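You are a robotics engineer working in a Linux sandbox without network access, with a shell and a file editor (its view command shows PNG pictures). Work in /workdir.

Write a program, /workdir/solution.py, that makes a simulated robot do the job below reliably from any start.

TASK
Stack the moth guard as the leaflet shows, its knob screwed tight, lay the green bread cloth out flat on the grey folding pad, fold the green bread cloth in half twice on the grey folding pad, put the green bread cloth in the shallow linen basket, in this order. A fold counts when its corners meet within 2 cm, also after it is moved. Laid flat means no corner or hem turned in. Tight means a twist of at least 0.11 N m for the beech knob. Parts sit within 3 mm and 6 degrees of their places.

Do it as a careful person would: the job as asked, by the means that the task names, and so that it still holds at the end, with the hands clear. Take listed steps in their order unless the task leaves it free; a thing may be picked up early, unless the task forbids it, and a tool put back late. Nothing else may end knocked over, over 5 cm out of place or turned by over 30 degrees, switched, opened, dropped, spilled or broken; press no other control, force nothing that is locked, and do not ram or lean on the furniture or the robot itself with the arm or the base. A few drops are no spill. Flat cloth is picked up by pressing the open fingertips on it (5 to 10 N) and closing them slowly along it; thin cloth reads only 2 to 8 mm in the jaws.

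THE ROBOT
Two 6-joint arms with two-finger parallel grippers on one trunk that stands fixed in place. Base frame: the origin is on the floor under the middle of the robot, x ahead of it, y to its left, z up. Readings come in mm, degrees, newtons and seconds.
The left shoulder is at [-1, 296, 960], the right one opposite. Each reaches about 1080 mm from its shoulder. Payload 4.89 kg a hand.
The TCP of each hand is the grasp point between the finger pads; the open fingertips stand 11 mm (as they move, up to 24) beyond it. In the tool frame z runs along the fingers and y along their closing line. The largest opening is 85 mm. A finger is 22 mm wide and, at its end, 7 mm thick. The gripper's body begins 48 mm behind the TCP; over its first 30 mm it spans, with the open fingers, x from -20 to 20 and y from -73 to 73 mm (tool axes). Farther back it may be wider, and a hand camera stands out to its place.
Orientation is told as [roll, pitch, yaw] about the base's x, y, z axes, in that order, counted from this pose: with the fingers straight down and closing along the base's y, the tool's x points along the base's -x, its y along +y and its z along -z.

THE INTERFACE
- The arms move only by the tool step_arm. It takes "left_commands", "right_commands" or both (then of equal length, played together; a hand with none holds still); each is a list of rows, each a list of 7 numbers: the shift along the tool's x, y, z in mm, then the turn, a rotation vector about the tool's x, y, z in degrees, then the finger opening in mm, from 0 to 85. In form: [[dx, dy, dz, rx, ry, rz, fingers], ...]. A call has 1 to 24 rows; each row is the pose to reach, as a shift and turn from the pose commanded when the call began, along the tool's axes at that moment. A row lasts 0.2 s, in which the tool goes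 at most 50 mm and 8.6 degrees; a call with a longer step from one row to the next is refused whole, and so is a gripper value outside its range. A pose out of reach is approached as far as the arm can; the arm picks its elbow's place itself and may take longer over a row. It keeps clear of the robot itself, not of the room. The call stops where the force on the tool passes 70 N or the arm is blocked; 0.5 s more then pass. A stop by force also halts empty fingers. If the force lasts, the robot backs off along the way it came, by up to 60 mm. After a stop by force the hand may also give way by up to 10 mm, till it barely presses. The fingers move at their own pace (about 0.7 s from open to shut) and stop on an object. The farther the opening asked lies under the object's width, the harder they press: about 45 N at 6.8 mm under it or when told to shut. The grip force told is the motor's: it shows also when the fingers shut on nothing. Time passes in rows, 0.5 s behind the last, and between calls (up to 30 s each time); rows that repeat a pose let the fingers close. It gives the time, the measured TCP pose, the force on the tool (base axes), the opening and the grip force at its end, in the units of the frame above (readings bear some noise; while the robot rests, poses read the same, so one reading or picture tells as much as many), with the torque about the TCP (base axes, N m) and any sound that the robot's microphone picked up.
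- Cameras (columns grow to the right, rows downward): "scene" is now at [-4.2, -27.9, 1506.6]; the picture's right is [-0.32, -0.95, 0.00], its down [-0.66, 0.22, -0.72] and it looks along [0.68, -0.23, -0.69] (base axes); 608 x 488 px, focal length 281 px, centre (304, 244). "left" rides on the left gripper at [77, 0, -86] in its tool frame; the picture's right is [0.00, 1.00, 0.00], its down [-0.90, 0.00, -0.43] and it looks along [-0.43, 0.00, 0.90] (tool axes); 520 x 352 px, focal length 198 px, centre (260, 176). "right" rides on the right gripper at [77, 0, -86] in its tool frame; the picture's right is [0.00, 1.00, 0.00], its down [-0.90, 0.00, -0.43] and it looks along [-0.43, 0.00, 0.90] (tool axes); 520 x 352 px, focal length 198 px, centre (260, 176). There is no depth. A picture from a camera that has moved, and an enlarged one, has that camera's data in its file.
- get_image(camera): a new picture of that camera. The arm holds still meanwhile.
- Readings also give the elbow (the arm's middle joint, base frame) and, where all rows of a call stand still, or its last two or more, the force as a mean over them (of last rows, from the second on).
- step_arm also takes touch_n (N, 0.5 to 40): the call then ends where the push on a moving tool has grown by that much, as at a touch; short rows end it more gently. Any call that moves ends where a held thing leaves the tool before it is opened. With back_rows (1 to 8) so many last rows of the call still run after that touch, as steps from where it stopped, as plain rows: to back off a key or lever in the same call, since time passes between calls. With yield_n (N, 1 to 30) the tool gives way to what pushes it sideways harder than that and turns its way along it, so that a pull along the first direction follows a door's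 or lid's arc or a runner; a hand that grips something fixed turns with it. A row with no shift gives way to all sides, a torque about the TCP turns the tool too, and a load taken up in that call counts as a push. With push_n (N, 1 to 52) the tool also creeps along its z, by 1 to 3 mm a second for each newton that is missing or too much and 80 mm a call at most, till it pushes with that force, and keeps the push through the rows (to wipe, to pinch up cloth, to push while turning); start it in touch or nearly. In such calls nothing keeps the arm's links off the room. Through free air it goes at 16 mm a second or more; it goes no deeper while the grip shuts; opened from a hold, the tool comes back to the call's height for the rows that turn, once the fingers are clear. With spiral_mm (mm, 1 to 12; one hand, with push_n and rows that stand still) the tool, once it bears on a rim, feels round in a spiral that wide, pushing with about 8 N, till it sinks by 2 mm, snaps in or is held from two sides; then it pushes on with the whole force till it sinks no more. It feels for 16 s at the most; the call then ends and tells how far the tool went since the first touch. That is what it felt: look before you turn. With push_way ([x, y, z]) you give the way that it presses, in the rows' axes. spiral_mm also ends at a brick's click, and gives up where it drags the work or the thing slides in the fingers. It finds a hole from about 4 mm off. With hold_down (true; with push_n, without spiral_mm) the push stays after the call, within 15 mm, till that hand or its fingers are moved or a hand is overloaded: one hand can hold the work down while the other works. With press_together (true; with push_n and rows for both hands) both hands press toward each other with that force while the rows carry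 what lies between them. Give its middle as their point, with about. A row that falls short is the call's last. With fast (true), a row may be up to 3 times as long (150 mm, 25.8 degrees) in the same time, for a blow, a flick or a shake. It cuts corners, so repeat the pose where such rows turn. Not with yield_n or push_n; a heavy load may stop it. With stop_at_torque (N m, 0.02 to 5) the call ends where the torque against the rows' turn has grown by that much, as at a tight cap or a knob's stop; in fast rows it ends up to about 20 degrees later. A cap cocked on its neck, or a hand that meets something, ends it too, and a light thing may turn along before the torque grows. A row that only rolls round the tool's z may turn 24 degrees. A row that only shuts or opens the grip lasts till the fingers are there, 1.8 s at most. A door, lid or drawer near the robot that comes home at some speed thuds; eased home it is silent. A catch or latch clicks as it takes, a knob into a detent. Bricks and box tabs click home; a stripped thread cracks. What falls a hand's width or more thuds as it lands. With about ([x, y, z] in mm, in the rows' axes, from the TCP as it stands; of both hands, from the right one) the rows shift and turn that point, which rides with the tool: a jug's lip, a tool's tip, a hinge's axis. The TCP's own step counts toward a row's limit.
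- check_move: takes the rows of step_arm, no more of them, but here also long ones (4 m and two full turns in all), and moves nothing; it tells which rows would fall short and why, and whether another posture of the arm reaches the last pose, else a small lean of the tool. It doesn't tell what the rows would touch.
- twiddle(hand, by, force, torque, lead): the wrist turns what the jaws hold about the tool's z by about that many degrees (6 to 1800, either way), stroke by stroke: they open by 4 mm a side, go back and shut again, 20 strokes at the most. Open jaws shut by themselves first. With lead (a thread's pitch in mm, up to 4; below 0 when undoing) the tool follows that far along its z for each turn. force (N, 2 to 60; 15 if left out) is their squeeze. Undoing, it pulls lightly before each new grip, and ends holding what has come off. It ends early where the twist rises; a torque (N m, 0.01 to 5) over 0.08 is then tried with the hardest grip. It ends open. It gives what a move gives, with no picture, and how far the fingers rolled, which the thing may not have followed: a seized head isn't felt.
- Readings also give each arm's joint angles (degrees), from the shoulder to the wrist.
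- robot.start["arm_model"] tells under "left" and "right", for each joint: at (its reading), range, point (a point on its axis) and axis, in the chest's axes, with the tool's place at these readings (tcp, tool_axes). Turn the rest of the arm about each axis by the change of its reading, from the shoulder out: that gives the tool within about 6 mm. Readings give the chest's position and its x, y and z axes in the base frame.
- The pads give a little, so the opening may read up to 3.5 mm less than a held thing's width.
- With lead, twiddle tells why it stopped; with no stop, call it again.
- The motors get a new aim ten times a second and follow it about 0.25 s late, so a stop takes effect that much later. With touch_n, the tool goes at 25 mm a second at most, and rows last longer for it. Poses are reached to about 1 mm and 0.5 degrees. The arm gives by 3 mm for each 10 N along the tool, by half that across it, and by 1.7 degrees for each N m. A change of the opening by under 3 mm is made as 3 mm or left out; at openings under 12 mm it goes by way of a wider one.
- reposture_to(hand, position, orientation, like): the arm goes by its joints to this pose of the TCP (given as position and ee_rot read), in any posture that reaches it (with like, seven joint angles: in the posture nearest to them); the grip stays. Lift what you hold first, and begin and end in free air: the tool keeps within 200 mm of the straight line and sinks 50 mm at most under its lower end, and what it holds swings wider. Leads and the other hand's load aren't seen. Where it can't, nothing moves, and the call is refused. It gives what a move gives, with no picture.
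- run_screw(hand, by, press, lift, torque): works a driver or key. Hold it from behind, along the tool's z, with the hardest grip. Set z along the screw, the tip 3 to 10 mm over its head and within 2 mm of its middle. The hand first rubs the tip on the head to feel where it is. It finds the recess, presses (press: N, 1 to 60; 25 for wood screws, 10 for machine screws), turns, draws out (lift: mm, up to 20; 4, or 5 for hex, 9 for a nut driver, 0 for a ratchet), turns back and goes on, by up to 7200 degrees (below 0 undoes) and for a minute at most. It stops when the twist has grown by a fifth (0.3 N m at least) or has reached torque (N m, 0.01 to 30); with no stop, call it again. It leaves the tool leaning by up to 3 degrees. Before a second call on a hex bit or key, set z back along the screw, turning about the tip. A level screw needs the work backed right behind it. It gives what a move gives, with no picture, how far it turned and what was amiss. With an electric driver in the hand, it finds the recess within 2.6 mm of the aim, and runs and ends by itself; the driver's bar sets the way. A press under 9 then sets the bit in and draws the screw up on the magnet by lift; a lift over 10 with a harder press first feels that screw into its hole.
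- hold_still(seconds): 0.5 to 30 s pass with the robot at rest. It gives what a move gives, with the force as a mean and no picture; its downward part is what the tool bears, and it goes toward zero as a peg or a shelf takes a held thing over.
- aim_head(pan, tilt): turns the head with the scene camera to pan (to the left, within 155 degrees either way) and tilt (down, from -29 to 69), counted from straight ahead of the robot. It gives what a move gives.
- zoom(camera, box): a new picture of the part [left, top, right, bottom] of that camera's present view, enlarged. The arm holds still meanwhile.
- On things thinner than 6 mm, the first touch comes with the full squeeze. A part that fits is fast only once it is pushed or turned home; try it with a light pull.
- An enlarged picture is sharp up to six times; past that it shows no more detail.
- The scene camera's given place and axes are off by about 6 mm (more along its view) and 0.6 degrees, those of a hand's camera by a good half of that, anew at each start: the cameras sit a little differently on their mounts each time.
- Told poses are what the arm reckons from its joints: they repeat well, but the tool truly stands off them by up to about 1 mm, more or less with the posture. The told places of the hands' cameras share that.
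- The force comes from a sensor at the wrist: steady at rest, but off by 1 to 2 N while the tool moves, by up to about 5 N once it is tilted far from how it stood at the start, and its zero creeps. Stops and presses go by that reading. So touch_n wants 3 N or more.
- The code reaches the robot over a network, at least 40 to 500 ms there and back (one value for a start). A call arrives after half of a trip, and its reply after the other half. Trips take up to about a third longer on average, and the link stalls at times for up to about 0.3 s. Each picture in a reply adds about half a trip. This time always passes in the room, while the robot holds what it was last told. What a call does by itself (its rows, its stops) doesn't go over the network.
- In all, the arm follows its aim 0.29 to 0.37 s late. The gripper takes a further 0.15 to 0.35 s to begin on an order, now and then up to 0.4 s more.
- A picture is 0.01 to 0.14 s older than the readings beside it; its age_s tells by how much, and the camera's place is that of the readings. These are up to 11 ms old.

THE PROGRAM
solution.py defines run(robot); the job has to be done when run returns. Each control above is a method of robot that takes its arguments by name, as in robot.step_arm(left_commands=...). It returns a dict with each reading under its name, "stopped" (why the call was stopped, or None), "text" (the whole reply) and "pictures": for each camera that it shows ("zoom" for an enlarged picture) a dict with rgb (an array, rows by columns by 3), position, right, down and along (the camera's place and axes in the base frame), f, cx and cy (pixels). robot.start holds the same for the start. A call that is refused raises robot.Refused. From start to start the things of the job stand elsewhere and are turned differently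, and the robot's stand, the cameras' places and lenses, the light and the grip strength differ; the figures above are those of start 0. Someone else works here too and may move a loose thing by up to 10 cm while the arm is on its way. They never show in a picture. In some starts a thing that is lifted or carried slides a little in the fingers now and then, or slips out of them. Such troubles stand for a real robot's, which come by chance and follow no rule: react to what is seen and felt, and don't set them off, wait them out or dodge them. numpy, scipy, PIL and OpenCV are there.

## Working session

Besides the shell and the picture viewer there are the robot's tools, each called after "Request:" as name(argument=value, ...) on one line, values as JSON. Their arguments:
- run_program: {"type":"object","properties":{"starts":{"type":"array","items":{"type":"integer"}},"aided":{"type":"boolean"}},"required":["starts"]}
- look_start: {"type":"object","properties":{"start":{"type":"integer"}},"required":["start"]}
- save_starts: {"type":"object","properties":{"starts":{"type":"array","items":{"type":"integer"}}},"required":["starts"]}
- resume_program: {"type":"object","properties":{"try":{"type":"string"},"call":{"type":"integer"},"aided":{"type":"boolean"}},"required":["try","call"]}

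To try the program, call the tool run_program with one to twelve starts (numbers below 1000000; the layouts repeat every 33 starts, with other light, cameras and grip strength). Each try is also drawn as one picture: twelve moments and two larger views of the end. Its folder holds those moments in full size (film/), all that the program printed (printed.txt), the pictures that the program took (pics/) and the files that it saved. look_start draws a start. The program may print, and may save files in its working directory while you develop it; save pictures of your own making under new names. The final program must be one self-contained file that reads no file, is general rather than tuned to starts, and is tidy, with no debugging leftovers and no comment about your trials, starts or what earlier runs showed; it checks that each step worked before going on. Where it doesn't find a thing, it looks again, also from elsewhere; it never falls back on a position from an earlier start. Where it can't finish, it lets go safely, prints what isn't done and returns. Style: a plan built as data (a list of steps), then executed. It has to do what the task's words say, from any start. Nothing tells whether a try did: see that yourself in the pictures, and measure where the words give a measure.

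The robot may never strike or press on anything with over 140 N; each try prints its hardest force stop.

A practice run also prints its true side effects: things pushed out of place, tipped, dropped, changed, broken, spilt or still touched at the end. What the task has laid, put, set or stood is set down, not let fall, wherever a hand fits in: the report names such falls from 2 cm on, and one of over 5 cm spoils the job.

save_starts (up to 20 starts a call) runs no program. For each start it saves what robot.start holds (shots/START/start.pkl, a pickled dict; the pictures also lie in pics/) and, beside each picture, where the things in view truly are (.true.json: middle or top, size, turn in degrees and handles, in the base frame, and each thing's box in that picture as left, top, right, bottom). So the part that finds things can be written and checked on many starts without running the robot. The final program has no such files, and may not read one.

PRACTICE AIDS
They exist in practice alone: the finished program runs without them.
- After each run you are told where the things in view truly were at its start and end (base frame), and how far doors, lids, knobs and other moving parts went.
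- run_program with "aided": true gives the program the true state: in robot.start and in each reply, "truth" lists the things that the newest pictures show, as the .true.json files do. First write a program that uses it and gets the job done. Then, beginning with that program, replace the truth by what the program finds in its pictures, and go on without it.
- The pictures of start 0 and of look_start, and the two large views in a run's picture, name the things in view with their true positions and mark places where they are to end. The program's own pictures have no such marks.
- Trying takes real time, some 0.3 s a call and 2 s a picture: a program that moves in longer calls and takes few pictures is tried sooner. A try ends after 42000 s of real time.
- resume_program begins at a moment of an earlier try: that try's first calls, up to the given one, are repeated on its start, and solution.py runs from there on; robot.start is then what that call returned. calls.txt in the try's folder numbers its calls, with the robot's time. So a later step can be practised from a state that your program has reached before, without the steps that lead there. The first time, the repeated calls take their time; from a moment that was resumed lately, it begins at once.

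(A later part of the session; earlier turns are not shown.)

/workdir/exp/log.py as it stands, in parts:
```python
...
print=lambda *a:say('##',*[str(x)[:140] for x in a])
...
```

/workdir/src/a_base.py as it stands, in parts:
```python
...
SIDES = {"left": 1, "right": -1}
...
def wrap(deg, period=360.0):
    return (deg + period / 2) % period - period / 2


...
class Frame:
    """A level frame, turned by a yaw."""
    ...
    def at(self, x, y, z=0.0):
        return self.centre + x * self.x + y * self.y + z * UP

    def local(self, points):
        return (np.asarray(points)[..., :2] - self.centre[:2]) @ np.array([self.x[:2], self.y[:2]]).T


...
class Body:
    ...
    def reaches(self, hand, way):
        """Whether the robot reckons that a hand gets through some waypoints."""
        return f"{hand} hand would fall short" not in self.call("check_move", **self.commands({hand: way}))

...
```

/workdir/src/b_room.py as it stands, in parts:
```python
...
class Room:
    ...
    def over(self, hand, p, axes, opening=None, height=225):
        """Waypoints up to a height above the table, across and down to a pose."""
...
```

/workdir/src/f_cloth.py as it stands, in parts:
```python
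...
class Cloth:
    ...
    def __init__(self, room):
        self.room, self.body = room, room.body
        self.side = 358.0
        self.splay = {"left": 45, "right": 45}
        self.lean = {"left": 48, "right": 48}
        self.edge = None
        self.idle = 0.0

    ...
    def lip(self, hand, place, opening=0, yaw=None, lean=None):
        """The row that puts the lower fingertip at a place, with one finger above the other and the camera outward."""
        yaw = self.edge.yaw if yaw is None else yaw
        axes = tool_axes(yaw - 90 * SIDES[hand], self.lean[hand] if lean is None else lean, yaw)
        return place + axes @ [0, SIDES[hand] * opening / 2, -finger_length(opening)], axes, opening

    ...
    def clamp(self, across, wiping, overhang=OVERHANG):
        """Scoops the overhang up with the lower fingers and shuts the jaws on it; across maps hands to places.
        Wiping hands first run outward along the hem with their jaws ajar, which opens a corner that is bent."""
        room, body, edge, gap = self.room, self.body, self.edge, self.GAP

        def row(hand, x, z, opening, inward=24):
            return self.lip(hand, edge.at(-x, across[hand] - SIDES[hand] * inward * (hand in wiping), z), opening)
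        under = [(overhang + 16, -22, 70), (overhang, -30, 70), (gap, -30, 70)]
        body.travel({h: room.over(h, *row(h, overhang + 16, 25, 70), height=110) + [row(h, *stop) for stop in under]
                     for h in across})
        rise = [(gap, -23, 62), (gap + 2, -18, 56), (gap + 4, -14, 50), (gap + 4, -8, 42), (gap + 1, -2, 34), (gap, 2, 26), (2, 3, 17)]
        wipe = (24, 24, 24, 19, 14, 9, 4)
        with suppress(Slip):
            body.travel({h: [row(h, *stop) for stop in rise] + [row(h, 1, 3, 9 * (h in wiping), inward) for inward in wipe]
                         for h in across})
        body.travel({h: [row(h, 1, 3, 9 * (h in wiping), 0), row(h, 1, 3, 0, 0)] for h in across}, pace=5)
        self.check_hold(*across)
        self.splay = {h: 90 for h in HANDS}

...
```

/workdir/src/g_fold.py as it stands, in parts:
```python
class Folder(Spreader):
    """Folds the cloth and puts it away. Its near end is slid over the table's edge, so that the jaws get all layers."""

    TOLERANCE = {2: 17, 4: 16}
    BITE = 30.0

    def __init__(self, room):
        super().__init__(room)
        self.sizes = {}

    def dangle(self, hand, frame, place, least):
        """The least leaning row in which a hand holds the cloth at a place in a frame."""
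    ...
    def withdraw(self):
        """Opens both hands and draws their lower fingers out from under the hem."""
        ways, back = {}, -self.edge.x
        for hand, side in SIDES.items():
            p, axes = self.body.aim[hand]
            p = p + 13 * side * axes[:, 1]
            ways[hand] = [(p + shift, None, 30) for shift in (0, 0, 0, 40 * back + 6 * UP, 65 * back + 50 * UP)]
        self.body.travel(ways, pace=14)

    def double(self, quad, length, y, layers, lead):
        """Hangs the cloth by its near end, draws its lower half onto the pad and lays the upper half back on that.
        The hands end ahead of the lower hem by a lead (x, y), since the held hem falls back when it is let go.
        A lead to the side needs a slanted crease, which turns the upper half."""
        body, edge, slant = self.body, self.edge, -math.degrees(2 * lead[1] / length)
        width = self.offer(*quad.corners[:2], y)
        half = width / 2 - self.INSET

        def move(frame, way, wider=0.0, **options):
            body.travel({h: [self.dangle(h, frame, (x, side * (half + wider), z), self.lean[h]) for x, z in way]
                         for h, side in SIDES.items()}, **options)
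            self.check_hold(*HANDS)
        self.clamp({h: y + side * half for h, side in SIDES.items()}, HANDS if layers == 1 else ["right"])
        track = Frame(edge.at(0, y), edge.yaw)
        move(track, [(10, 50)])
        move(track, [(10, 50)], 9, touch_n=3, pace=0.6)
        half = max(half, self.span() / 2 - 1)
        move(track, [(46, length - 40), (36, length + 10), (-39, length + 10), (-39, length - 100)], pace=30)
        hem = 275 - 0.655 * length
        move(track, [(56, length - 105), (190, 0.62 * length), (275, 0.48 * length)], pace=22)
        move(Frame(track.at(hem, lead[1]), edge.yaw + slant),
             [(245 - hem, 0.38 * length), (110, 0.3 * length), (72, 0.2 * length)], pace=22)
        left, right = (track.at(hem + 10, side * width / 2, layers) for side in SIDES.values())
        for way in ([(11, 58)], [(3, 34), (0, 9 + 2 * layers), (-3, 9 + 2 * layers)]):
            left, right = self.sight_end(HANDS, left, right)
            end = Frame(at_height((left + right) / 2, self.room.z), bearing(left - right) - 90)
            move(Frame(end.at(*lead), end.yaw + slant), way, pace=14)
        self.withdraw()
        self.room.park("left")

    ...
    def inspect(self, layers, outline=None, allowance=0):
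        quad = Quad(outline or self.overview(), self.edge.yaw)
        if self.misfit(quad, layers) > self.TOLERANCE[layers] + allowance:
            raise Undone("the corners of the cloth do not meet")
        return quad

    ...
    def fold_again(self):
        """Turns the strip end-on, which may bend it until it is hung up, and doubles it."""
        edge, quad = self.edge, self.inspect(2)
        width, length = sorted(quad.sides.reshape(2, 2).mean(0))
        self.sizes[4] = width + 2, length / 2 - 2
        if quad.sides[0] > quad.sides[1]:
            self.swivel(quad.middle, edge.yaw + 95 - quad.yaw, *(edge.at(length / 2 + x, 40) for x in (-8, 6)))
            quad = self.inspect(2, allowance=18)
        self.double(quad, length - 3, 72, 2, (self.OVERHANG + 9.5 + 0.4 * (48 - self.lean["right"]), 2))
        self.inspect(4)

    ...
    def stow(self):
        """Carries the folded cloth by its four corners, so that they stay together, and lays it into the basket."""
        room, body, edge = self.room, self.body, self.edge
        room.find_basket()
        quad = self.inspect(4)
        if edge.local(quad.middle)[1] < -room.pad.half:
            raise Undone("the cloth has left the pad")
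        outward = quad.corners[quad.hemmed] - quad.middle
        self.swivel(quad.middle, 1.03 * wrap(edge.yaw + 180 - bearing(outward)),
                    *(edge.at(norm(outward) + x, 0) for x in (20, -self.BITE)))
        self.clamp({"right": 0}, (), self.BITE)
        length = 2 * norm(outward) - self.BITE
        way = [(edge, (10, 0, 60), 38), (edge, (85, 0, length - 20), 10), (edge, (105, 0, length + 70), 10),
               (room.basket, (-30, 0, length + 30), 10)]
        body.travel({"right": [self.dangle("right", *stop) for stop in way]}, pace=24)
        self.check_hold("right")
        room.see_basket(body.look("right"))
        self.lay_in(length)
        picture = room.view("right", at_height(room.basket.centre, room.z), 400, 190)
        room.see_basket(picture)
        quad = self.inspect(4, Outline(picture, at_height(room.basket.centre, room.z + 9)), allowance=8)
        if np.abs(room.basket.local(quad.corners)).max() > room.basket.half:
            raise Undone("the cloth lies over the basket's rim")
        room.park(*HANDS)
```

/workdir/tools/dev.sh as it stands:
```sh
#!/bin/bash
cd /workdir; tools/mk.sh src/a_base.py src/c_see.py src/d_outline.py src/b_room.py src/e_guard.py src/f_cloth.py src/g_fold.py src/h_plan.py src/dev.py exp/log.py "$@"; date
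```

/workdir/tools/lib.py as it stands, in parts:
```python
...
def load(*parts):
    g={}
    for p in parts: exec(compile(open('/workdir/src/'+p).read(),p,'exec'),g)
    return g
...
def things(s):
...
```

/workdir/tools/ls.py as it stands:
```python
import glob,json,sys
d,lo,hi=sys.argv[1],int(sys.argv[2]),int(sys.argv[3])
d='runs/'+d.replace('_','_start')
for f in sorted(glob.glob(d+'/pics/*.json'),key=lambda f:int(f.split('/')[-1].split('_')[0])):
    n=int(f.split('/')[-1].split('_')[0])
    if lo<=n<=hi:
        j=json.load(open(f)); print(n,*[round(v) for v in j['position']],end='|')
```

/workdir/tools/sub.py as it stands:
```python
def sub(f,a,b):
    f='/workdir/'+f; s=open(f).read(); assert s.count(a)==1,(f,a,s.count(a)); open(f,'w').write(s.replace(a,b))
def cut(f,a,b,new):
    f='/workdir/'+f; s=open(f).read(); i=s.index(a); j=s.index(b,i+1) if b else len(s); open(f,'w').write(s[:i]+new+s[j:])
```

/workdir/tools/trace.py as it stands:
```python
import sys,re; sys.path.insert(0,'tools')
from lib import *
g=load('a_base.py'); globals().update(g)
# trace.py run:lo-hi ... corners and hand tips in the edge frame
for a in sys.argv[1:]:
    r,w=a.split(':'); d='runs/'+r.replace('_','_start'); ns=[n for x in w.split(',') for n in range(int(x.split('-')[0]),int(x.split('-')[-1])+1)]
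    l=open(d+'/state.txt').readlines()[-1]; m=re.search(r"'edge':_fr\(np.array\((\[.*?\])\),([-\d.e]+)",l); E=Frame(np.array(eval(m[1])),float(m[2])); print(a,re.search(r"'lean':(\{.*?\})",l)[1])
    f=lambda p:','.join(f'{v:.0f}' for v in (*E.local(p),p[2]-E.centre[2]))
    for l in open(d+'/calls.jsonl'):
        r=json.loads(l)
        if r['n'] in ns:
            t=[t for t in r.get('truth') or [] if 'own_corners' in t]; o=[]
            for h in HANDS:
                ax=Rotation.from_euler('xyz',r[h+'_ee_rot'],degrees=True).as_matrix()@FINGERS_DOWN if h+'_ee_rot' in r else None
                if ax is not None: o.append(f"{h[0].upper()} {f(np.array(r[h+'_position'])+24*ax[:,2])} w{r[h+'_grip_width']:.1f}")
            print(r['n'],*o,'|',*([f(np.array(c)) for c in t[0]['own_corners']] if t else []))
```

```bash
cd /workdir; python3 tools/trace.py 060_888:495,500-519,527,528 060_890:355-371 | grep " L "
```

```text
500 L -83,817,309 w85.1 R 145,-17,12 w85.1 | 54,158,16 65,163,0 54,-196,0 65,-205,1
501 L -83,817,309 w85.1 R 145,-17,-11 w85.1 | 54,158,16 65,163,0 54,-196,0 65,-205,1
502 L -83,817,309 w85.1 R 189,41,-11 w85.6 | 14,-55,11 7,-41,0 364,-50,0 372,-39,1
503 L -83,817,309 w85.1 R 190,40,27 w85.1 | 14,-55,11 8,-41,0 365,-50,0 373,-38,1
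504 L -83,817,309 w85.1 R 197,2,329 w85.1 | 14,-55,11 8,-41,0 365,-50,0 373,-38,1
506 L -83,817,309 w85.1 R 233,2,357 w85.1 | 14,-55,11 8,-41,0 365,-50,0 373,-38,1
508 L -83,817,309 w85.1 R 68,40,9 w85.1 | 14,-55,11 8,-41,0 365,-50,0 373,-38,1
510 L -83,817,309 w85.1 R 67,40,-11 w85.1 | 14,-55,12 8,-41,0 365,-50,0 373,-38,1
511 L -83,817,309 w85.1 R 40,73,-11 w85.1 | -14,-20,13 -7,-4,-17 336,-39,0 345,-28,1
512 L -83,817,309 w85.1 R 40,74,27 w85.1 | -17,-21,7 -8,-4,-17 336,-39,0 345,-28,1
513 L -13,270,130 w70.0 R 20,43,87 w70.4 | -17,-21,7 -8,-4,-17 336,-39,0 345,-28,1
514 L 28,156,-9 w70.0 R 26,12,-12 w70.4 | -17,-21,7 -8,-4,-17 336,-39,0 345,-28,1
515 L 2,156,9 w3.3 R 2,-7,5 w7.9 | -14,-28,19 -20,-8,19 333,-30,0 342,-19,1
516 L -1,156,6 w4.0 R -1,-12,5 w2.9 | -17,-29,18 -21,-8,21 332,-31,0 341,-19,1
517 L 9,157,41 w2.9 R 9,-12,47 w2.4 | -7,-28,61 -11,-8,64 331,-32,0 339,-21,1
518 L 9,157,43 w2.9 R 9,-13,48 w2.4 | -6,-29,62 -10,-9,64 331,-32,0 339,-21,1
519 L -40,157,264 w2.9 R -38,-13,264 w2.4 | -53,-30,277 -57,-9,280 -40,-27,-72 -41,-18,-73
527 L 81,159,13 w2.9 R 76,-10,13 w2.4 | 60,-26,26 57,-5,29 53,-17,4 55,-17,2
528 L 25,160,72 w29.9 R 20,-11,72 w30.4 | 54,-24,13 46,-6,0 53,-17,2 55,-17,1
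356 L 57,145,11 w2.1 R 67,-194,12 w2.1 | 49,162,17 51,162,1 39,-197,1 55,-207,22
357 L 0,145,70 w29.9 R 10,-194,71 w29.9 | 36,156,10 49,163,1 39,-197,1 50,-207,1
358 L -106,803,305 w85.1 R 10,-194,71 w29.9 | 36,156,10 49,163,1 39,-197,1 50,-207,1
359 L -106,803,305 w85.1 R 202,3,330 w84.9 | 36,156,10 49,163,1 39,-197,1 50,-207,1
361 L -106,803,305 w85.1 R 240,3,359 w84.9 | 36,156,10 49,163,1 39,-197,1 50,-207,1
363 L -106,803,305 w85.1 R 202,3,330 w84.9 | 36,156,10 49,163,1 39,-197,1 50,-207,1
365 L -106,803,305 w85.1 R 240,3,359 w84.9 | 36,156,10 49,163,1 39,-197,1 50,-207,1
367 L -106,803,306 w85.1 R 127,-21,11 w84.9 | 36,156,10 49,163,1 39,-197,1 50,-207,1
368 L -106,803,305 w85.1 R 128,-22,-11 w85.1 | 36,156,10 49,163,1 39,-197,1 50,-207,1
369 L -106,803,306 w85.1 R 191,41,-11 w85.6 | 16,-61,6 9,-47,1 368,-41,1 376,-28,1
370 L -106,803,305 w85.1 R 191,40,27 w84.9 | 16,-61,6 8,-47,1 368,-41,1 377,-28,1
371 L -106,803,305 w85.1 R 202,2,328 w84.9 | 16,-61,6 8,-47,1 368,-41,1 377,-28,1
```

```bash
cd /workdir; cp -r src src_060; python3 - <<'E'
import sys; sys.path.insert(0,'tools')
from sub import sub
f='src/f_cloth.py'
sub(f,'''        self.lean = {"left": 48, "right": 48}
''','''        self.lean = {"left": 48, "right": 48}
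        self.leans = {}
''')
sub(f,'''        for hand, side in SIDES.items():
            for self.lean[hand] in (48, 45, 42, 39, 36, 32):
                way = [self.lip(hand, self.edge.at(x, y * side, z), opening)
                       for y in (65 + 65 * side, 190) for x, z, opening in ((-44, 250, 0), (-44, 10, 0), (-38, -26, 70))]
                if body.reaches(hand, room.over(hand, *way[0]) + way):
                    break
''','''        self.leans = {hand: [(y, self.free_lean(hand, side * y)) for y in (80 + 50 * side, 190)]
                      for hand, side in SIDES.items()}

    def free_lean(self, hand, y):
        """How far a hand can lean at a place along the table's edge before its arm meets the robot."""
        for lean in (48, 45, 42, 39, 36):
            way = [self.lip(hand, self.edge.at(x, y, z), opening, lean=lean)
                   for x, z, opening in ((-44, 250, 0), (-44, 10, 0), (-38, -26, 70))]
            if self.body.reaches(hand, self.room.over(hand, *way[0]) + way):
                return lean
        return 32
''')
sub(f,'''        room, body, edge, gap = self.room, self.body, self.edge, self.GAP

        def row(hand, x, z, opening, inward=24):
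            return''','''        room, body, edge, gap = self.room, self.body, self.edge, self.GAP
        self.lean.update({h: int(np.interp(SIDES[h] * y, *zip(*self.leans[h]))) for h, y in across.items()})

        def row(hand, x, z, opening, inward=24):
            if opening > 20:
                opening = min(85, opening * 48 / self.lean[hand])
            return''')
f='src/g_fold.py'
sub(f,'TOLERANCE = {2: 17, 4: 16}','TOLERANCE = {2: 17, 4: 14}')
sub(f,'-math.degrees(2 * lead[1] / length)','-math.degrees(1.45 * lead[1] / length)')
sub(f,'(self.OVERHANG + 9.5 + 0.4 * (48 - self.lean["right"]), 2)','(self.OVERHANG + 10, 1)')
sub(f,'''        quad = self.inspect(4)
        if edge''','''        quad = self.inspect(4, allowance=4)
        if edge''')
sub(f,'allowance=8)','allowance=10)')
E
cat src/e_guard.py
```

```text
# ---------------------------------------------------------------- the moth guard

Kind = namedtuple("Kind", "name colour radius height")
FOOT = Kind("foot", "grey", 32.4, 14.7)
RING = Kind("cedar ring", "red", 24.1, 13.1)
CAPSULE = Kind("lavender capsule", "purple", 20.1, 21.0)
KNOB = Kind("beech knob", None, 14.2, 23.5)
KNOB_PROFILE = np.array([(-11.75, 10.3), (-6.5, 10.3), (-3.5, 14.2), (9.0, 13.4), (11.75, 11.5)])
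KNOB_TIPPED = 72
Part = namedtuple("Part", "kind centre score")


class Guard:
    """Builds the moth guard with the left hand. The kinds give proportions; the scale is measured."""

    LEANING = [(yaw, -50, 0) for yaw in range(50, 250, 5)]
    BOARD = 9.0
    PITCH = 1.0
    TWIST = 0.2

    def __init__(self, room, order):
        self.room, self.body = room, room.body
        self.length = FOOT.height + sum(kind.height for kind in order) + 0.4 * KNOB.height
        self.scale = None
        self.rod = self.base = self.top = None
        self.stacked, self.loose, self.parked, self.spots, self.tried = [], [], [], [], []
        self.grip = None
        self.capped = False

    @property
    def tip(self):
        return self.base + self.scale * self.length

    def circles(self, picture, kind, near, within, cell, slack=0.08):
        scales = (0.88, 1.24) if self.scale is None else (self.scale * (1 - slack), self.scale * (1 + slack))
        return round_things(picture, near, within, cell, [kind.radius * s for s in scales], kind.colour)

    def scan(self, shift=(0, 0)):
        """Looks over the table beside the pad for the rod and the loose parts; gives the picture."""
        room = self.room
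        middle = room.pad.at(shift[0] - 40, room.pad.half + 125 + shift[1], self.BOARD + 11)
        picture = room.view("left", middle, 420, 235)
        if self.scale is None:
            sizes = [radius / kind.radius for kind in (RING, CAPSULE)
                     for score, _, radius in self.circles(picture, kind, middle, 240, 1.0) if score > 0.55]
            if not sizes:
                raise Miss("the parts of the moth guard are not in sight")
            self.scale = float(np.median(sizes))
            self.base = room.z + self.BOARD
            self.top = self.base + self.scale * FOOT.height
        if shift == (0, 0) or self.rod is None:
            self.find_stack(picture, middle)
        self.loose, green = [], tint(picture.rgb, "green")
        for kind in (RING, CAPSULE, KNOB):
            for score, centre, _ in self.circles(picture, kind, middle, 290, 1.4):
                taken = any(norm(centre - other.centre) < self.scale * other.kind.radius + 12 for other in self.loose)
                behind = room.pad.local(centre)[0] > room.pad.half - 40 and room.pad.local(centre)[1] < 330
                plain = score > 0.45 if kind.colour else (
                    score > 0.36 and sample(green, picture.pixel([centre]))[0] < np.median(green) + 0.16)
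                if plain and not (taken or behind or self.on_stack(picture, centre)):
                    self.loose.append(Part(kind, centre, score))
        self.list_posts()
        return picture

    def find_stack(self, picture, middle):
        """The rod stands where the foot and the topmost part are seen one above the other."""
        feet = tops = self.circles(picture, FOOT, at_height(middle, self.base + 11), 250, 1.4)
        if self.stacked:
            tops = self.circles(picture, self.stacked[-1], at_height(middle, self.top - 3), 250, 1.4, 0.04)
            tops.append((0.2 + sum(score for score, centre, _ in tops if norm((centre - self.rod)[:2]) < 9), self.rod, 0))
        totals = [score + sum(foot[0] for foot in feet if norm((foot[1] - centre)[:2]) < 20) for score, centre, _ in tops]
        if max(totals, default=0) < 0.6:
            raise Miss("the foot of the moth guard is not in sight")
        self.rod = at_height(tops[np.argmax(totals)][1], 0)

    def on_stack(self, picture, centre):
        sight = (centre - picture.position) / (centre - picture.position)[2]
        return any(norm((centre + (z - centre[2]) * sight - self.rod)[:2]) < 31 * self.scale
                   for z in np.linspace(self.base, self.top, 12))

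    def list_posts(self, without=None):
        self.room.posts["guard"] = [(*self.rod[:2], self.base + FOOT.height * self.scale, FOOT.radius * self.scale),
                                    (*self.rod[:2], self.top, RING.radius * self.scale), (*self.rod[:2], self.tip, 5)]
        self.room.posts["parts"] = [
            (*part.centre[:2], self.room.z + self.BOARD + part.kind.height * self.scale, part.kind.radius * self.scale)
            for part in self.loose + self.parked
            if part.score > 0.45 and (without is None or norm((part.centre - without)[:2]) > 20)]

    def search(self, kind):
        """Yields places where a loose part of a kind seems to lie, looking farther round as needed."""
        for shift in ((0, 0), (-40, -300), (200, 150), (-60, 200), (170, -140), (-40, -480)):
            self.scan(shift)
            found = [part for part in self.loose if part.kind is kind]
            if kind is not KNOB:
                middle = np.mean([part.centre for part in self.loose if part.score > 0.45] + [self.rod], 0)
                found.sort(key=lambda part: norm((part.centre - middle)[:2]) if not self.stacked else part.centre[0])
            found.sort(key=lambda part: (part.score < 0.58) + sum(norm(part.centre - p) < 20 for p in self.tried))
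            for part in found[:3]:
                self.tried.append(part.centre)
                self.list_posts(without=part.centre)
                yield at_height(part.centre, self.room.z + self.BOARD)
        raise Miss(f"no loose {kind.name} is in sight")

    def grip_pose(self, kind, bottom, yaw, lean, rise):
        """The pose at which the lowest corners of the pads are beside a part's axis, so far above its bottom."""
        axes = tool_axes(yaw, lean)
        corner = np.array([11 * np.sign(lean), 0, finger_length(2 * kind.radius * self.scale)])
        inset = 11 * np.clip(1 - abs(lean) / 45, 0, 1) * np.sign(lean) * heading(yaw)
        return bottom + rise * UP - axes @ corner - inset, axes

    def easiest(self, kind, bottom, options, ignore=(), hand="left"):
        """Of some (yaw, lean, drawback), the yaw and lean that come down to a part best, and how easy that is."""
        room, rated = self.room, []
        for yaw, lean, drawback in options:
            poses = [self.grip_pose(kind, bottom, yaw, lean, rise) for rise in np.linspace(2, room.z + 205 - bottom[2], 5)]
            ease = room.ease(hand, poses, 2 * kind.radius * self.scale + 14, ignore)
            merit = min(ease, 7) - drawback - room.twist(hand, poses[0]) / 120 - abs(lean) / 40 + random.random()
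            rated.append((merit, yaw, lean, ease))
        return max(rated)[1:]

    def look_at(self, kind, bottom, yaw, lean):
        """A picture of a part from as near as the open hand may come."""
        room, reach = self.room, self.body.reach["left"]
        poses = [self.grip_pose(kind, bottom, yaw + turned, lean, rise)
                 for turned in (0, 20, -20, 45, -45) for rise in range(60, 230, 40)]
        poses = [(reach.nearest(p, axes, 8), axes) for p, axes in poses]
        room.hop("left", *max(poses, key=lambda pose: min(6, room.clearance("left", *pose, 85), 6 + 5 * reach.margin(*pose))), 85)
        return self.body.look("left", bottom + 12 * UP, kind.radius * self.scale + 26)

    def close_look(self, kind, bottom, yaw, lean):
        """The middle of a part's underside, and the way uphill if it lies across the board's edge."""
        picture, radius = self.look_at(kind, bottom, yaw, lean), kind.radius * self.scale
        found = self.circles(picture, kind, bottom + (kind.height * self.scale - 2) * UP, 20, 0.5, 0.11)
        if not found or found[0][0] < 0.45:
            raise Miss(f"the {kind.name} is not where it was")
        plan = Plan(picture, at_height(found[0][1], self.room.z + self.BOARD), radius + 20)
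        offsets = plan.xy - found[0][1][:2]
        apart = np.linalg.norm(offsets, axis=-1)
        band = plan.seen & (apart > radius + 8) & (apart < radius + 20)
        for other in self.room.posts["parts"] + self.room.posts["guard"][:1]:
            band &= np.linalg.norm(plan.xy - other[:2], axis=-1) > other[3] + 12
        yellow = blurred(tint(plan.rgb, "yellow"), 1.5)
        pale, deep = np.percentile(yellow[band], (15, 90))
        board = band & (yellow > (pale + deep) / 2)
        tilted = deep - pale > 0.13 and board.sum() < 0.58 * band.sum()
        return at_height(found[0][1], plan.z), bearing(offsets[board].mean(0)) if tilted else None

    def grasp(self, kind, bottom, yaw, lean, rise, feel=True, hand="left"):
        """Lowers the open fingers round a part, feeling for what it lies on, and shuts them; gives that height."""
        body, width = self.body, 2 * kind.radius * self.scale
        p, axes = self.grip_pose(kind, bottom, yaw, lean, 0)
        above = p + (kind.height * self.scale + 12) * UP
        body.travel({hand: [(at_height(p, body.aim[hand][0][2]), axes, None), (None, None, width + 14), (above, None, None)]})
        if feel:
            body.travel({hand: [(p + 5 * UP, None, None)] + [(p - z * UP, None, None) for z in range(-3, 18, 2)]},
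                        touch_n=3)
            spread = (finger_length(width) - finger_length(width + 14)) * math.cos(math.radians(lean))
            felt = body.pose(hand)[0][2] - p[2] + spread
            if felt > 4.5:
                raise Miss(f"a finger came down on something beside the {kind.name}")
            p, bottom = p + felt * UP, bottom + felt * UP
        if body.go(hand, p + rise * UP, axes, touch_n=None if feel else 4)["stopped"]:
            raise Miss(f"a finger came down on the {kind.name}")
        body.go(hand, opening=0)
        if not 0.72 * width < body.width(hand) < width + 5:
            raise Miss(f"the {kind.name} is not in the jaws")
        self.grip = kind, lean, rise
        self.parked = [part for part in self.parked if norm(part.centre - bottom) > 25]
        return bottom

    @property
    def knob_yaw(self):
        return bearing(self.rod - self.body.reach["left"].base) + 75

    def from_above(self, bottom, ignore=()):
        """How easily a place is reached with the fingers straight down, also once the stack has its full height."""
        room = copy.copy(self.room)
        room.posts = {**room.posts, "stack": [(*self.rod[:2], self.tip, RING.radius * self.scale)]}
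        return room.ease("left", [(bottom + z * UP, tool_axes(self.knob_yaw + turned))
                                  for turned in (0, 45, 90) for z in (24, 225)], 50, ignore)

    def set_down(self, hand, turns=range(0, 360, 30)):
        """Puts the held part on a level, free spot that the left hand reaches with its fingers straight down.
        The hand's yaw is one of some turns from the left arm's way to that spot."""
        room, body, (kind, lean, rise), rated = self.room, self.body, self.grip, []
        for spot in self.spots + [room.pad.at(x, y) for x in (-175, -120, -60, 0) for y in (175, 120, 60, 0)]:
            free = min(self.from_above(spot), room.clearance("left", spot + 24 * UP, FINGERS_DOWN, 0) - 22)
            for yaw in bearing(spot - body.reach["left"].base) + np.array(turns):
                poses = [self.grip_pose(kind, spot, yaw, lean, z) for z in (rise, 100, 200)]
                merit = min(25, free) + 3 * min(6, room.ease(hand, poses, 70)) - room.twist(hand, poses[0]) / 120
                rated.append((merit - norm(spot - body.aim[hand][0]) / 100, spot, poses[0]))
        _, spot, (p, axes) = max(rated, key=lambda option: option[0])
        room.hop(hand, p + 22 * UP, axes)
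        body.go(hand, p - 8 * UP, touch_n=3, pace=2)
        body.go(hand, opening=min(85, body.width(hand) + 16))
        self.grip = None
        self.parked.append(Part(kind, spot, 1))
        room.park("right")
        return spot

    def shift(self, kind, bottom, along=None, tipped=0):
        """Moves a part to a free spot, gripping it across a bearing if there is room; the right hand fetches what
        is too far for the left. A knob that lies tipped toward that bearing is set upright on the way, or else
        laid so that it can be."""
        def righted(yaw, lean):
            return lean + tipped * math.cos(math.radians(yaw - (along or 0)))
        options = [(yaw, lean, (0 if along is None else abs(wrap(yaw - along, 180)) / 10) + 9 * (abs(righted(yaw, lean)) > 49))
                   for yaw in (along or 0) + np.arange(0, 360, 180 if tipped else 15) for lean in range(-45, 46, 15)]
        for hand in HANDS:
            yaw, lean, _ = self.easiest(kind, bottom, options, hand=hand)
            above = self.grip_pose(kind, bottom, yaw, lean, 52)
            if self.body.reach[hand].margin(*above) > -5:
                break
            self.room.park(hand)
        else:
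            raise Miss(f"the {kind.name} is out of reach")
        rise = 2 if tipped else 0.3 * kind.height * self.scale - 2
        self.room.hop(hand, *above, 2 * kind.radius * self.scale + 14)
        self.grasp(kind, bottom, yaw, lean, rise, kind is KNOB, hand)
        if abs(righted(yaw, lean)) > 49:
            return self.set_down(hand, (-90, 90))
        self.grip = kind, righted(yaw, lean), rise
        return self.set_down(hand)

    def take(self, kind):
        """Grips a loose ring or capsule, once it lies level and free."""
        bottom = next(self.search(kind))
        for moved in (False, True):
            yaw, lean, ease = self.easiest(kind, bottom, self.LEANING)
            bottom, uphill = self.close_look(kind, bottom, yaw, lean)
            if moved or uphill is None and ease > -3:
                break
            bottom = self.shift(kind, bottom, uphill)
        self.spots.append(self.grasp(kind, bottom, yaw, lean, 0.5 * kind.height * self.scale - 5))
        if not self.stacked:
            self.scale = (self.body.width("left") + 1.6) / (2 * kind.radius)

    def stand_knob(self):
        """The place of the knob, once it stands upright where the hand can take it from above."""
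        for bottom in self.search(KNOB):
            for moves in range(5):
                yaw, lean, _ = self.easiest(KNOB, bottom, self.LEANING)
                picture = self.look_at(KNOB, bottom, yaw, lean)
                score, middle, axis = turned_thing(picture, bottom + 11 * UP, KNOB_PROFILE * self.scale, KNOB_TIPPED)
                light = sample(log_colours(picture.rgb, 3)[0], picture.pixel(middle + [(0, 0, 12), (0, 8, 12)]))
                bottom = at_height(middle, bottom[2])
                if score < 0.51:
                    break
                if axis[2] < 0.9:
                    bottom = self.shift(KNOB, bottom + 4 * heading(bearing(axis)), bearing(axis), KNOB_TIPPED)
                elif light[0] < light[1] - 0.4:
                    bottom = self.shift(KNOB, bottom, yaw, 90)
                elif not moves and self.from_above(bottom, ["parts"]) < 8:
                    bottom = self.shift(KNOB, bottom)
                else:
                    self.tried.pop()
                    return bottom

    def sight_rod(self, poses):
        """Measures the rod's place from some poses of the hand."""
        pictures = []
        for p, axes in poses:
            self.room.hop("left", self.body.reach["left"].nearest(p, axes), axes, height=0 if pictures else 225)
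            pictures.append(self.body.look("left", at_height(self.rod, self.tip - 10), 32))
        if self.capped:
            face = at_height(self.rod, self.top + 0.8 * KNOB.height * self.scale)
            seen = [circle[1] for picture in pictures for circle in self.circles(picture, KNOB, face, 14, 0.4)[:1]]
            if len(seen) < 2:
                raise Miss("the knob is not where it was")
            self.rod = at_height(np.mean(seen, 0), 0)
            return
        if self.tip - self.top < 17:
            rod, plainness = rod_stub(pictures, at_height(self.rod, self.top + 6))
        else:
            rod, plainness = upright_rod(pictures, self.rod, (max(self.top + 2, self.tip - 45), self.tip - 5), 3 * self.scale)
        if plainness < 0.12:
            raise Miss("the rod is not where it was")
        self.rod = at_height(rod, 0)

    def ring_on_top(self):
        picture = self.scan()
        pixels = picture.pixel([at_height(self.rod, self.top + 10) + 12 * heading(way) for way in range(0, 360, 20)])
        return np.median(sample(tint(picture.rgb, "red") - tint(picture.rgb, "purple"), pixels)) > 0.23

    def stack(self, kind):
        """Gets a ring or capsule onto the stack. One that has slipped from the jaws may be there already."""
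        if not self.grip or self.ring_on_top() != (kind is RING):
            self.grip = None
            self.take(kind)
            self.top = self.thread()
        self.grip = None
        self.stacked.append(kind)
        self.top += kind.height * self.scale
        self.list_posts()

    def thread(self):
        """Carries the held part down the rod; gives the height of its seat."""
        body, (kind, lean, rise) = self.body, self.grip
        height = kind.height * self.scale
        yaw = self.easiest(kind, at_height(self.rod, self.top), self.LEANING, ["guard"])[0]
        p, axes = self.grip_pose(kind, at_height(self.rod, self.tip + 14), yaw, lean, rise)
        self.sight_rod([(p + 50 * heading(yaw) + side * heading(yaw + 90), axes) for side in (38, -38)])
        for _ in range(3):
            p = self.grip_pose(kind, at_height(self.rod, self.tip), yaw, lean, rise)[0]
            face = at_height(self.rod, self.tip + height - 1.5) + body.pose("left")[0] - p
            found = self.circles(body.look("left", face, 36), kind, face, 14, 0.4)
            if not found or found[0][0] < 0.3:
                raise Miss(f"the {kind.name} has turned in the jaws")
            p = p + face - found[0][1]
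            body.travel({"left": [(p + 14 * UP, axes, None), (p + 7 * UP, None, None)]})
            depth = self.tip - self.top
            downs = [*np.arange(-5, 8, 2.0), *np.linspace(9, depth - 6, 5), *np.arange(depth - 4, depth + 13, 2.0)]
            body.travel({"left": [(p - down * UP, None, None) for down in downs]}, touch_n=4)
            if p[2] - body.pose("left")[0][2] > 10:
                break
            body.go("left", p + 14 * UP)
            self.sight_rod([(p + 14 * UP + 50 * heading(yaw) + side * heading(yaw + 90), axes) for side in (30, -45)])
        else:
            raise Miss(f"the {kind.name} does not go onto the rod")
        if p[2] - body.pose("left")[0][2] < depth - 5:
            body.go("left", p - (depth + 10) * UP, touch_n=12, yield_n=2, pace=6)
        seat = self.tip - p[2] + body.pose("left")[0][2]
        if not -6 < seat - self.top < 8:
            raise Miss(f"the {kind.name} has not come to rest on the stack")
        body.go("left", opening=2 * RING.radius * self.scale + 16)
        body.go("left", body.aim["left"][0] + 22 * UP + 25 * heading(yaw))
        return np.clip(seat, self.top - 3, self.top + 3)

    def make_room(self):
        """Takes the left hand out of the right arm's way, with what it holds."""
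        self.room.hop("left", self.room.berth("left"), tool_axes(self.knob_yaw))

    def hold_foot(self):
        """The right hand takes hold of the foot, so that it does not turn along with the knob."""
        room, body = self.room, self.body

        def pose(yaw, back=0):
            p, axes = self.grip_pose(FOOT, at_height(self.rod, self.base) - 6 * heading(yaw), yaw, 49, 2.5)
            return p + back * (UP - heading(yaw)), axes
        yaw = max(range(-30, 91, 5), key=lambda y: min(
            15, room.ease("right", [pose(y), pose(y, 50)], 85, ["guard"])) - abs(y - 45) / 20)
        self.make_room()
        room.hop("right", *pose(yaw, 55), 85)
        if body.go("right", pose(yaw)[0], touch_n=4, pace=10)["stopped"]:
            if norm(body.pose("right")[0] - pose(yaw)[0]) > 6:
                raise Miss("the right hand met something on its way to the foot")
            body.go("right", pose(yaw)[0] + 3 * UP)
        body.go("right", opening=0)
        if abs(body.width("right") - 2 * FOOT.radius * self.scale) > 9:
            raise Miss("the foot is not in the right hand's jaws")

    def roll(self, degrees, pitch=0.0, opening=None, **options):
        """Turns the left hand about its upright axis; with an opening, it lets go for the turn and shuts after it."""
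        p, axes = self.body.aim["left"]
        angles = np.linspace(0, degrees, math.ceil(abs(degrees) / 23) + 1)
        rows = [(p + angle / 360 * pitch * UP, turn(UP, angle) @ axes, opening or 0) for angle in angles]
        return self.body.play({"left": rows + [(*rows[-1][:2], 0)] if opening else rows[1:]}, **options)

    def set_knob(self):
        """Centres the knob in the jaws by two grips across each other and sets it on the rod."""
        room, body = self.room, self.body
        rise, width = 0.25 * KNOB.height * self.scale, 2 * KNOB.radius * self.scale
        bottom, yaw = self.stand_knob(), self.knob_yaw
        room.hop("left", *self.grip_pose(KNOB, bottom, yaw + 90, 0, 50), width + 14)
        self.grasp(KNOB, bottom, yaw + 90, 0, rise)
        self.roll(-90, opening=width + 18)
        if abs(body.width("left") - width) > 3:
            raise Miss("the knob is not upright in the jaws")
        p = self.over_rod()
        body.go("left", p - 24 * UP)
        if not body.go("left", p - 42 * UP, touch_n=4, pace=1)["stopped"]:
            raise Miss("the knob has missed the rod")

    def over_rod(self):
        """Gives the left hand's place for a knob 40 mm above its seat, once the right hand holds the foot
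        and has slid it within the left one's reach."""
        body, yaw = self.body, self.knob_yaw
        p, axes = self.grip_pose(KNOB, at_height(self.rod, self.top + 40), yaw, 0, 0.25 * KNOB.height * self.scale)
        self.sight_rod([(p, tool_axes(yaw + turned)) for turned in (80, 0)])
        self.hold_foot()
        nearer = body.reach["left"].nearest(p, axes) - p
        if norm(nearer) > 1:
            body.go("right", body.aim["right"][0] + nearer, pace=3)
            self.rod = self.rod + nearer
        self.sight_rod([(p + nearer, tool_axes(yaw + turned)) for turned in (0, 80)])
        return at_height(self.rod, p[2])

    def tighten(self, slack):
        """Turns the knob on in small steps; tells whether the wrist comes to feel the full twist beyond its slack reading."""
        return any(self.roll(-6)["left_moment"][2] - slack > self.TWIST for _ in range(14))

    def screw_knob(self):
        """Runs the knob down the thread, tightens it and feels that it sits on the stack."""
        body, width = self.body, 2 * KNOB.radius * self.scale
        if self.capped:
            self.scan()
            body.go("left", self.over_rod() - 36 * UP)
            body.go("left", opening=0)
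        else:
            self.set_knob()
        lowest = self.grip_pose(KNOB, at_height(self.rod, self.top), 0, 0, 3.5)[0][2]
        slack = body.state["left_moment"][2]
        for _ in range(18):
            stroke = max(10, 165 + body.state["left_joint angles"][6])
            snug = self.roll(-stroke, self.PITCH * (body.aim["left"][0][2] > lowest), stop_at_torque=0.07)["stopped"]
            self.roll(165 - body.state["left_joint angles"][6], opening=width + 9)
            self.capped = abs(body.width("left") - width) < 3
            if not self.capped:
                raise Miss("the knob has come off the rod")
            if snug and self.tighten(slack):
                break
        else:
            raise Miss("the knob does not get tight")
        crown = at_height(self.rod, self.top + KNOB.height * self.scale + finger_length(0))
        body.travel({"left": [(None, None, width + 9), (crown + 12 * UP, None, None), (None, None, 0)]})
        body.go("left", crown - 6 * UP, touch_n=3, pace=1.5)
        if abs(body.pose("left")[0][2] - crown[2]) > 4.5:
            raise Miss("the knob does not sit on the stack")
        self.top = self.tip + 0.6 * KNOB.height * self.scale
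        self.loose = self.parked = []
        self.list_posts()
        self.let_go()

    def let_go(self):
        """Sets down what the left hand holds, frees the foot and takes both hands away."""
        room, body = self.room, self.body
        if body.opening["left"] == 0 and (self.capped or not self.grip or body.width("left") < 8):
            body.go("left", opening=min(85, body.width("left") + 16))
        p, axes = body.aim["right"]
        if p[2] < room.z + 300:
            self.make_room()
            body.travel({"right": [(None, None, 85), (p + 12 * UP - 70 * axes[:, 2], None, None)]}, pace=14)
        room.park("right")
        if body.opening["left"] == 0:
            self.set_down("left")
        room.park("left")
```

```bash
cd /workdir; ls runs/060_start889 | grep -v "^p[0-9]" | head; python3 - <<'E'
import pickle
s=pickle.load(open('shots/0/start.pkl','rb'))
print(s['arm_model']['left'])
E
python3 - <<'E'
import json,glob,numpy as np
# all slips of rigid parts in dev runs: height of the hand at slip
for d in sorted(glob.glob('/workdir/runs/0[56]*_start*')):
    try: L=open(d+'/calls.jsonl').readlines()
    except: continue
    prev=None;o=[]
    for l in L:
        if 'left the tool' in l and '(left hand)' in l:
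            r=json.loads(l); p=json.loads(prev)
            if p.get('left_grip_width',0)>20: o.append(f"{r['n']}:w{p['left_grip_width']:.0f} z{p['left_position'][2]:.0f}>{r['left_position'][2]:.0f} {r['stopped'].split()[3]}")
        if 'left_position' in l: prev=l
    if o: print(d[-12:],*o,sep=' | ')
E
```

```text
calls.jsonl
calls.txt
film
film.png
log.txt
pics
printed.txt
solution.py
state.txt
{'at': [26.4, 19.59, 0.0, 82.97, 102.51, 90.05, 26.37], 'range': [[-170.0, 170.0], [-95.0, 112.0], [0.0, 0.0], [2.0, 164.0], [-66.0, 273.0], [-170.0, 170.0], [-175.0, 175.0]], 'point': [[60.0, 420.0, 0.0], [-1.3, 296.4, 0.0], [-1.3, 296.4, 0.0], [184.5, 350.4, 400.4], [527.2, 180.3, 315.2], [470.8, 66.5, 315.2], [560.3, 22.2, 215.1]], 'axis': [[0.0, 0.0, -1.0], [0.4446, 0.8957, 0.0], [0.0, 0.0, 0.0], [0.4446, 0.8957, 0.0], [-0.4446, -0.8957, 0.0], [0.8957, -0.4446, -0.0008], [0.0003, -0.0011, 1.0]], 'slides': [False, False, False, False, False, False, False], 'tcp': [560.3, 22.3, 73.0], 'tool_axes': [[-1.0, 0.0004, 0.0003], [0.0004, 1.0, 0.0011], [-0.0003, 0.0011, -1.0]]}Traceback (most recent call last):
  File "<stdin>", line 9, in <module>
    raise TypeError(f'the JSON object must be str, bytes or bytearray, '
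                    f'not {s.__class__.__name__}')
TypeError: the JSON object must be str, bytes or bytearray, not NoneType
```

```bash
cd /workdir; python3 - <<'E'
import json,glob,numpy as np
n=0
for d in sorted(glob.glob('/workdir/runs/0[456]*_start*')):
    try: L=open(d+'/calls.jsonl').readlines()
    except: continue
    prev='{}';o=[];n+=1
    for l in L:
        if 'left the tool' in l and '(left hand)' in l:
            r=json.loads(l); p=json.loads(prev)
            if p.get('left_grip_width',0)>20 and r.get('stopped'): o.append(f"w{p['left_grip_width']:.0f} z{p['left_position'][2]:.0f}>{r['left_position'][2]:.0f} r{r['stopped'].split()[3]}")
        if 'left_position' in l: prev=l
    if o: print(d[-12:],*o,sep=' | ')
print(n)
E
tail -5 runs/060_start889/printed.txt | cut -c1-300
```

```text
041_start700 | w29 z771>958 r7
041_start706 | w44 z786>787 r1
041_start723 | w51 z773>968 r6 | w44 z780>950 r5 | w53 z767>969 r9
042_start736 | w45 z773>905 r4
048_start782 | w31 z787>972 r8
048_start786 | w43 z772>958 r6 | w42 z772>960 r7 | w50 z767>960 r6
054_start797 | w44 z784>972 r7
054_start821 | w40 z782>943 r5
054_start822 | w43 z780>874 r12
055_start822 | w43 z781>802 r13
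056_start842 | w42 z775>946 r5
056_start850 | w46 z774>967 r9
056_start855 | w32 z784>805 r14
059_start874 | w47 z778>971 r6 | w48 z779>924 r4
059_start881 | w44 z785>972 r8
060_start889 | w53 z767>842 r3 | w52 z762>958 r8 | w52 z763>910 r4
116
```

```bash
cd /workdir; python3 - <<'E'
import sys; sys.path.insert(0,'tools')
from lib import *
g=load('a_base.py'); globals().update(g)
for s in range(33):
    T=things(s); pad=T['grey folding pad'][0]
    if s==0: print(pad, list(T))
    F=Frame(np.array(pad.get('centre',pad.get('top'))),wrap(pad.get('turn',pad.get('yaw',0)),90))
    f=lambda n:' '.join('%d,%d'%tuple(F.local(t.get('centre',t.get('top')))+[238,0]) for t in T.get(n,[]))
    print(s,'foot',f('moth guard foot'),'knob',f('beech knob'),'| min x',min(F.local(t['centre'])[0]+238 for k in T if 'ring' in k or 'caps' in k for t in T[k]).round())
E
cat runs/058_start869/printed.txt
```

```text
{'name': 'grey folding pad', 'top': [775.0, -399.0, 742.0], 'size': [440.0, 440.0], 'yaw': -96.0} ['moth guard foot', 'cedar ring', 'lavender capsule', 'beech knob', 'green bread cloth', 'grey folding pad', 'basket', 'moth guard board']
0 foot 194,279 knob 268,282 | min x 32.0
Could not screw the knob tight: stopped in row 11 (left hand): the held thing left the tool; the commanded pose is now the measured one.
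Could not screw the knob tight: no loose beech knob is in sight.
Could not screw the knob tight: no loose beech knob is in sight.
Could not screw the knob tight: no loose beech knob is in sight.
Could not screw the knob tight: the beech knob is not in the jaws.
Could not screw the knob tight: no loose beech knob is in sight.
Not done: screw the knob tight; find the table's edge; lay the cloth out flat; fold the cloth in half; fold the cloth in half again; put the cloth in the basketTraceback (most recent call last):
  File "<stdin>", line 5, in <module>
KeyError: 'grey folding pad'
```

```bash
cd /workdir; python3 - <<'E'
import sys; sys.path.insert(0,'tools')
from lib import *
g=load('a_base.py'); globals().update(g)
for s in range(33):
    T=things(s)
    if 'grey folding pad' not in T: continue
    pad=T['grey folding pad'][0]
    F=Frame(np.array(pad.get('centre',pad.get('top'))),wrap(pad.get('turn',pad.get('yaw',0)),90))
    f=lambda n:' '.join('%d,%d'%tuple(F.local(t.get('centre',t.get('top')))+[238,0]) for t in T.get(n,[]))
    print(s,'foot',f('moth guard foot'),'knob',f('beech knob'),'|',sorted(int(F.local(t['centre'])[0]+238) for k in T if 'ring' in k or 'caps' in k for t in T[k]))
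E
python3 tools/ls.py 058_869 150 260 | head -60
```

```text
0 foot 194,279 knob 268,282 | [32, 75, 108, 158, 202, 311, 334]
3 foot 193,277 knob 106,338 | [40, 43, 67, 153, 238, 304, 320]
4 foot 201,273 knob 337,261 | [54, 86, 105, 172, 183, 304, 305]
10 foot 248,273 knob 336,270 | [32, 37, 122, 155, 238, 310, 311]
11 foot 203,280 knob 366,258 | [51, 61, 64, 163, 241, 262, 342]
12 foot 241,279 knob 326,259 | [36, 81, 83, 162, 238, 317, 345]
13 foot 191,275 knob 299,270 | [37, 65, 107, 155, 231, 304, 329]
14 foot 192,278 knob 318,245 | [63, 74, 100, 153, 229, 330, 338]
17 foot 210,280 knob 304,274 | [44, 65, 79, 155, 227, 329, 336]
25 foot 191,278 knob 255,261 | [45, 49, 153, 233, 240, 312, 321]
26 foot 191,279 knob 302,275 | [38, 51, 52, 166, 230, 256, 306]
27 foot 194,276 knob 327,244 | [38, 46, 98, 198, 234, 306, 310]
28 foot 208,271 knob 301,282 | [65, 65, 106, 154, 223, 281, 303]
29 foot 193,277 knob 282,240 | [71, 75, 76, 149, 234, 309, 312]
30 foot 194,282 knob 263,266 | [38, 50, 60, 165, 238, 240, 342]
32 foot 194,280 knob 114,287 | [38, 74, 108, 159, 218, 235, 312]
151 772 77 946|157 794 60 1056|159 865 34 1056|160 865 34 1056|167 798 40 1184|170 828 152 946|176 771 55 1061|178 847 48 1061|179 847 48 1061|186 800 39 1184|188 653 178 946|198 818 145 947|205 741 33 1055|207 813 59 1055|208 812 59 1055|215 798 40 1184|217 840 84 946|223 730 16 1061|225 792 60 1060|226 791 60 1061|233 799 41 1184|235 918 63 945|246 837 149 946|253 779 56 1056|255 854 43 1055|256 854 43 1055|
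```

```bash
cd /workdir; grep -n -i -E "left the tool|stop" runs/058_start869/calls.txt | tail -5; sed -n 258,300p runs/058_start869/calls.txt | tr '\n' '|'; python3 tools/ls.py 058_869 256 330
```

```text
258 608.8 s step_arm|259 613.6 s step_arm|260 618.2 s step_arm|261 618.5 s zoom|262 623.5 s step_arm|263 627.9 s step_arm|264 632.2 s step_arm|265 632.6 s zoom|266 637.2 s step_arm|267 637.6 s zoom|268 640.3 s step_arm|269 640.7 s zoom|270 643.8 s step_arm|271 644.2 s zoom|272 651.5 s step_arm|273 657.3 s step_arm|274 657.6 s zoom|275 660.7 s step_arm|276 661.1 s zoom|277 664.1 s step_arm|278 664.5 s zoom|279 667.7 s step_arm|280 668.1 s zoom|281 671.5 s step_arm|282 671.8 s zoom|283 674.9 s step_arm|284 675.2 s zoom|285 680.1 s step_arm|286 684.5 s step_arm|287 688.9 s step_arm|288 689.2 s zoom|289 695.3 s step_arm|290 700.5 s step_arm|291 700.9 s zoom|292 704.7 s step_arm|293 705.0 s zoom|294 710.9 s step_arm|295 716.1 s step_arm|296 716.4 s zoom|297 720.5 s step_arm|298 720.9 s zoom|299 724.7 s step_arm|300 725.0 s zoom|256 854 43 1055|262 800 41 1184|264 666 -111 948|275 822 150 948|287 800 40 1184|289 656 -64 948|294 855 -214 987|296 819 -219 988|298 739 -199 1177|300 813 -275 987|305 811 -272 988|309 789 -227 987|311 929 236 1177|313 730 235 1184|315 905 33 1158|319 823 -261 987|321 789 -298 987|323 807 -284 987|325 591 -329 1120|327 787 -280 987|329 764 -310 987|
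```

```bash
cd /workdir; sed -n 262,290p runs/058_start869/calls.txt | tr '\n' '|'; ls runs/058_start869/pics | sed -n 150,200p | tr '\n' ' '; cat tools/ls.py; python3 - <<'E'
import json,glob
for f in sorted(glob.glob('/workdir/runs/058_start869/pics/*.json')):
    n=int(f.split('/')[-1].split('_')[0])
    if 260<n<295: print(n,json.load(open(f))['position'])
E
```

```text
262 623.5 s step_arm|263 627.9 s step_arm|264 632.2 s step_arm|265 632.6 s zoom|266 637.2 s step_arm|267 637.6 s zoom|268 640.3 s step_arm|269 640.7 s zoom|270 643.8 s step_arm|271 644.2 s zoom|272 651.5 s step_arm|273 657.3 s step_arm|274 657.6 s zoom|275 660.7 s step_arm|276 661.1 s zoom|277 664.1 s step_arm|278 664.5 s zoom|279 667.7 s step_arm|280 668.1 s zoom|281 671.5 s step_arm|282 671.8 s zoom|283 674.9 s step_arm|284 675.2 s zoom|285 680.1 s step_arm|286 684.5 s step_arm|287 688.9 s step_arm|288 689.2 s zoom|289 695.3 s step_arm|290 700.5 s step_arm|319_zoom.png 321_zoom.json 321_zoom.png 323_zoom.json 323_zoom.png 325_zoom.json 325_zoom.png 327_zoom.json 327_zoom.png 329_zoom.json 329_zoom.png 334_zoom.json 334_zoom.png 337_zoom.json 337_zoom.png 339_zoom.json 339_zoom.png 342_zoom.json 342_zoom.png 344_zoom.json 344_zoom.png 346_zoom.json 346_zoom.png 349_zoom.json 349_zoom.png 351_zoom.json 351_zoom.png 353_zoom.json 353_zoom.png 355_zoom.json 355_zoom.png 357_zoom.json 357_zoom.png 359_zoom.json 359_zoom.png 361_zoom.json 361_zoom.png 363_zoom.json 363_zoom.png 368_zoom.json 368_zoom.png 370_zoom.json 370_zoom.png 372_zoom.json 372_zoom.png 376_zoom.json 376_zoom.png 378_zoom.json 378_zoom.png 383_zoom.json 383_zoom.png import glob,json,sys
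d,lo,hi=sys.argv[1],int(sys.argv[2]),int(sys.argv[3])
d='runs/'+d.replace('_','_start')
for f in sorted(glob.glob(d+'/pics/*.json'),key=lambda f:int(f.split('/')[-1].split('_')[0])):
    n=int(f.split('/')[-1].split('_')[0])
    if lo<=n<=hi:
        j=json.load(open(f)); print(n,*[round(v) for v in j['position']],end='|')
262 [799.5, 41.2, 1183.9]
264 [666.4, -110.6, 947.9]
275 [821.9, 150.5, 948.0]
287 [800.2, 39.8, 1183.9]
289 [656.3, -63.9, 947.5]
294 [855.3, -213.7, 987.2]
```

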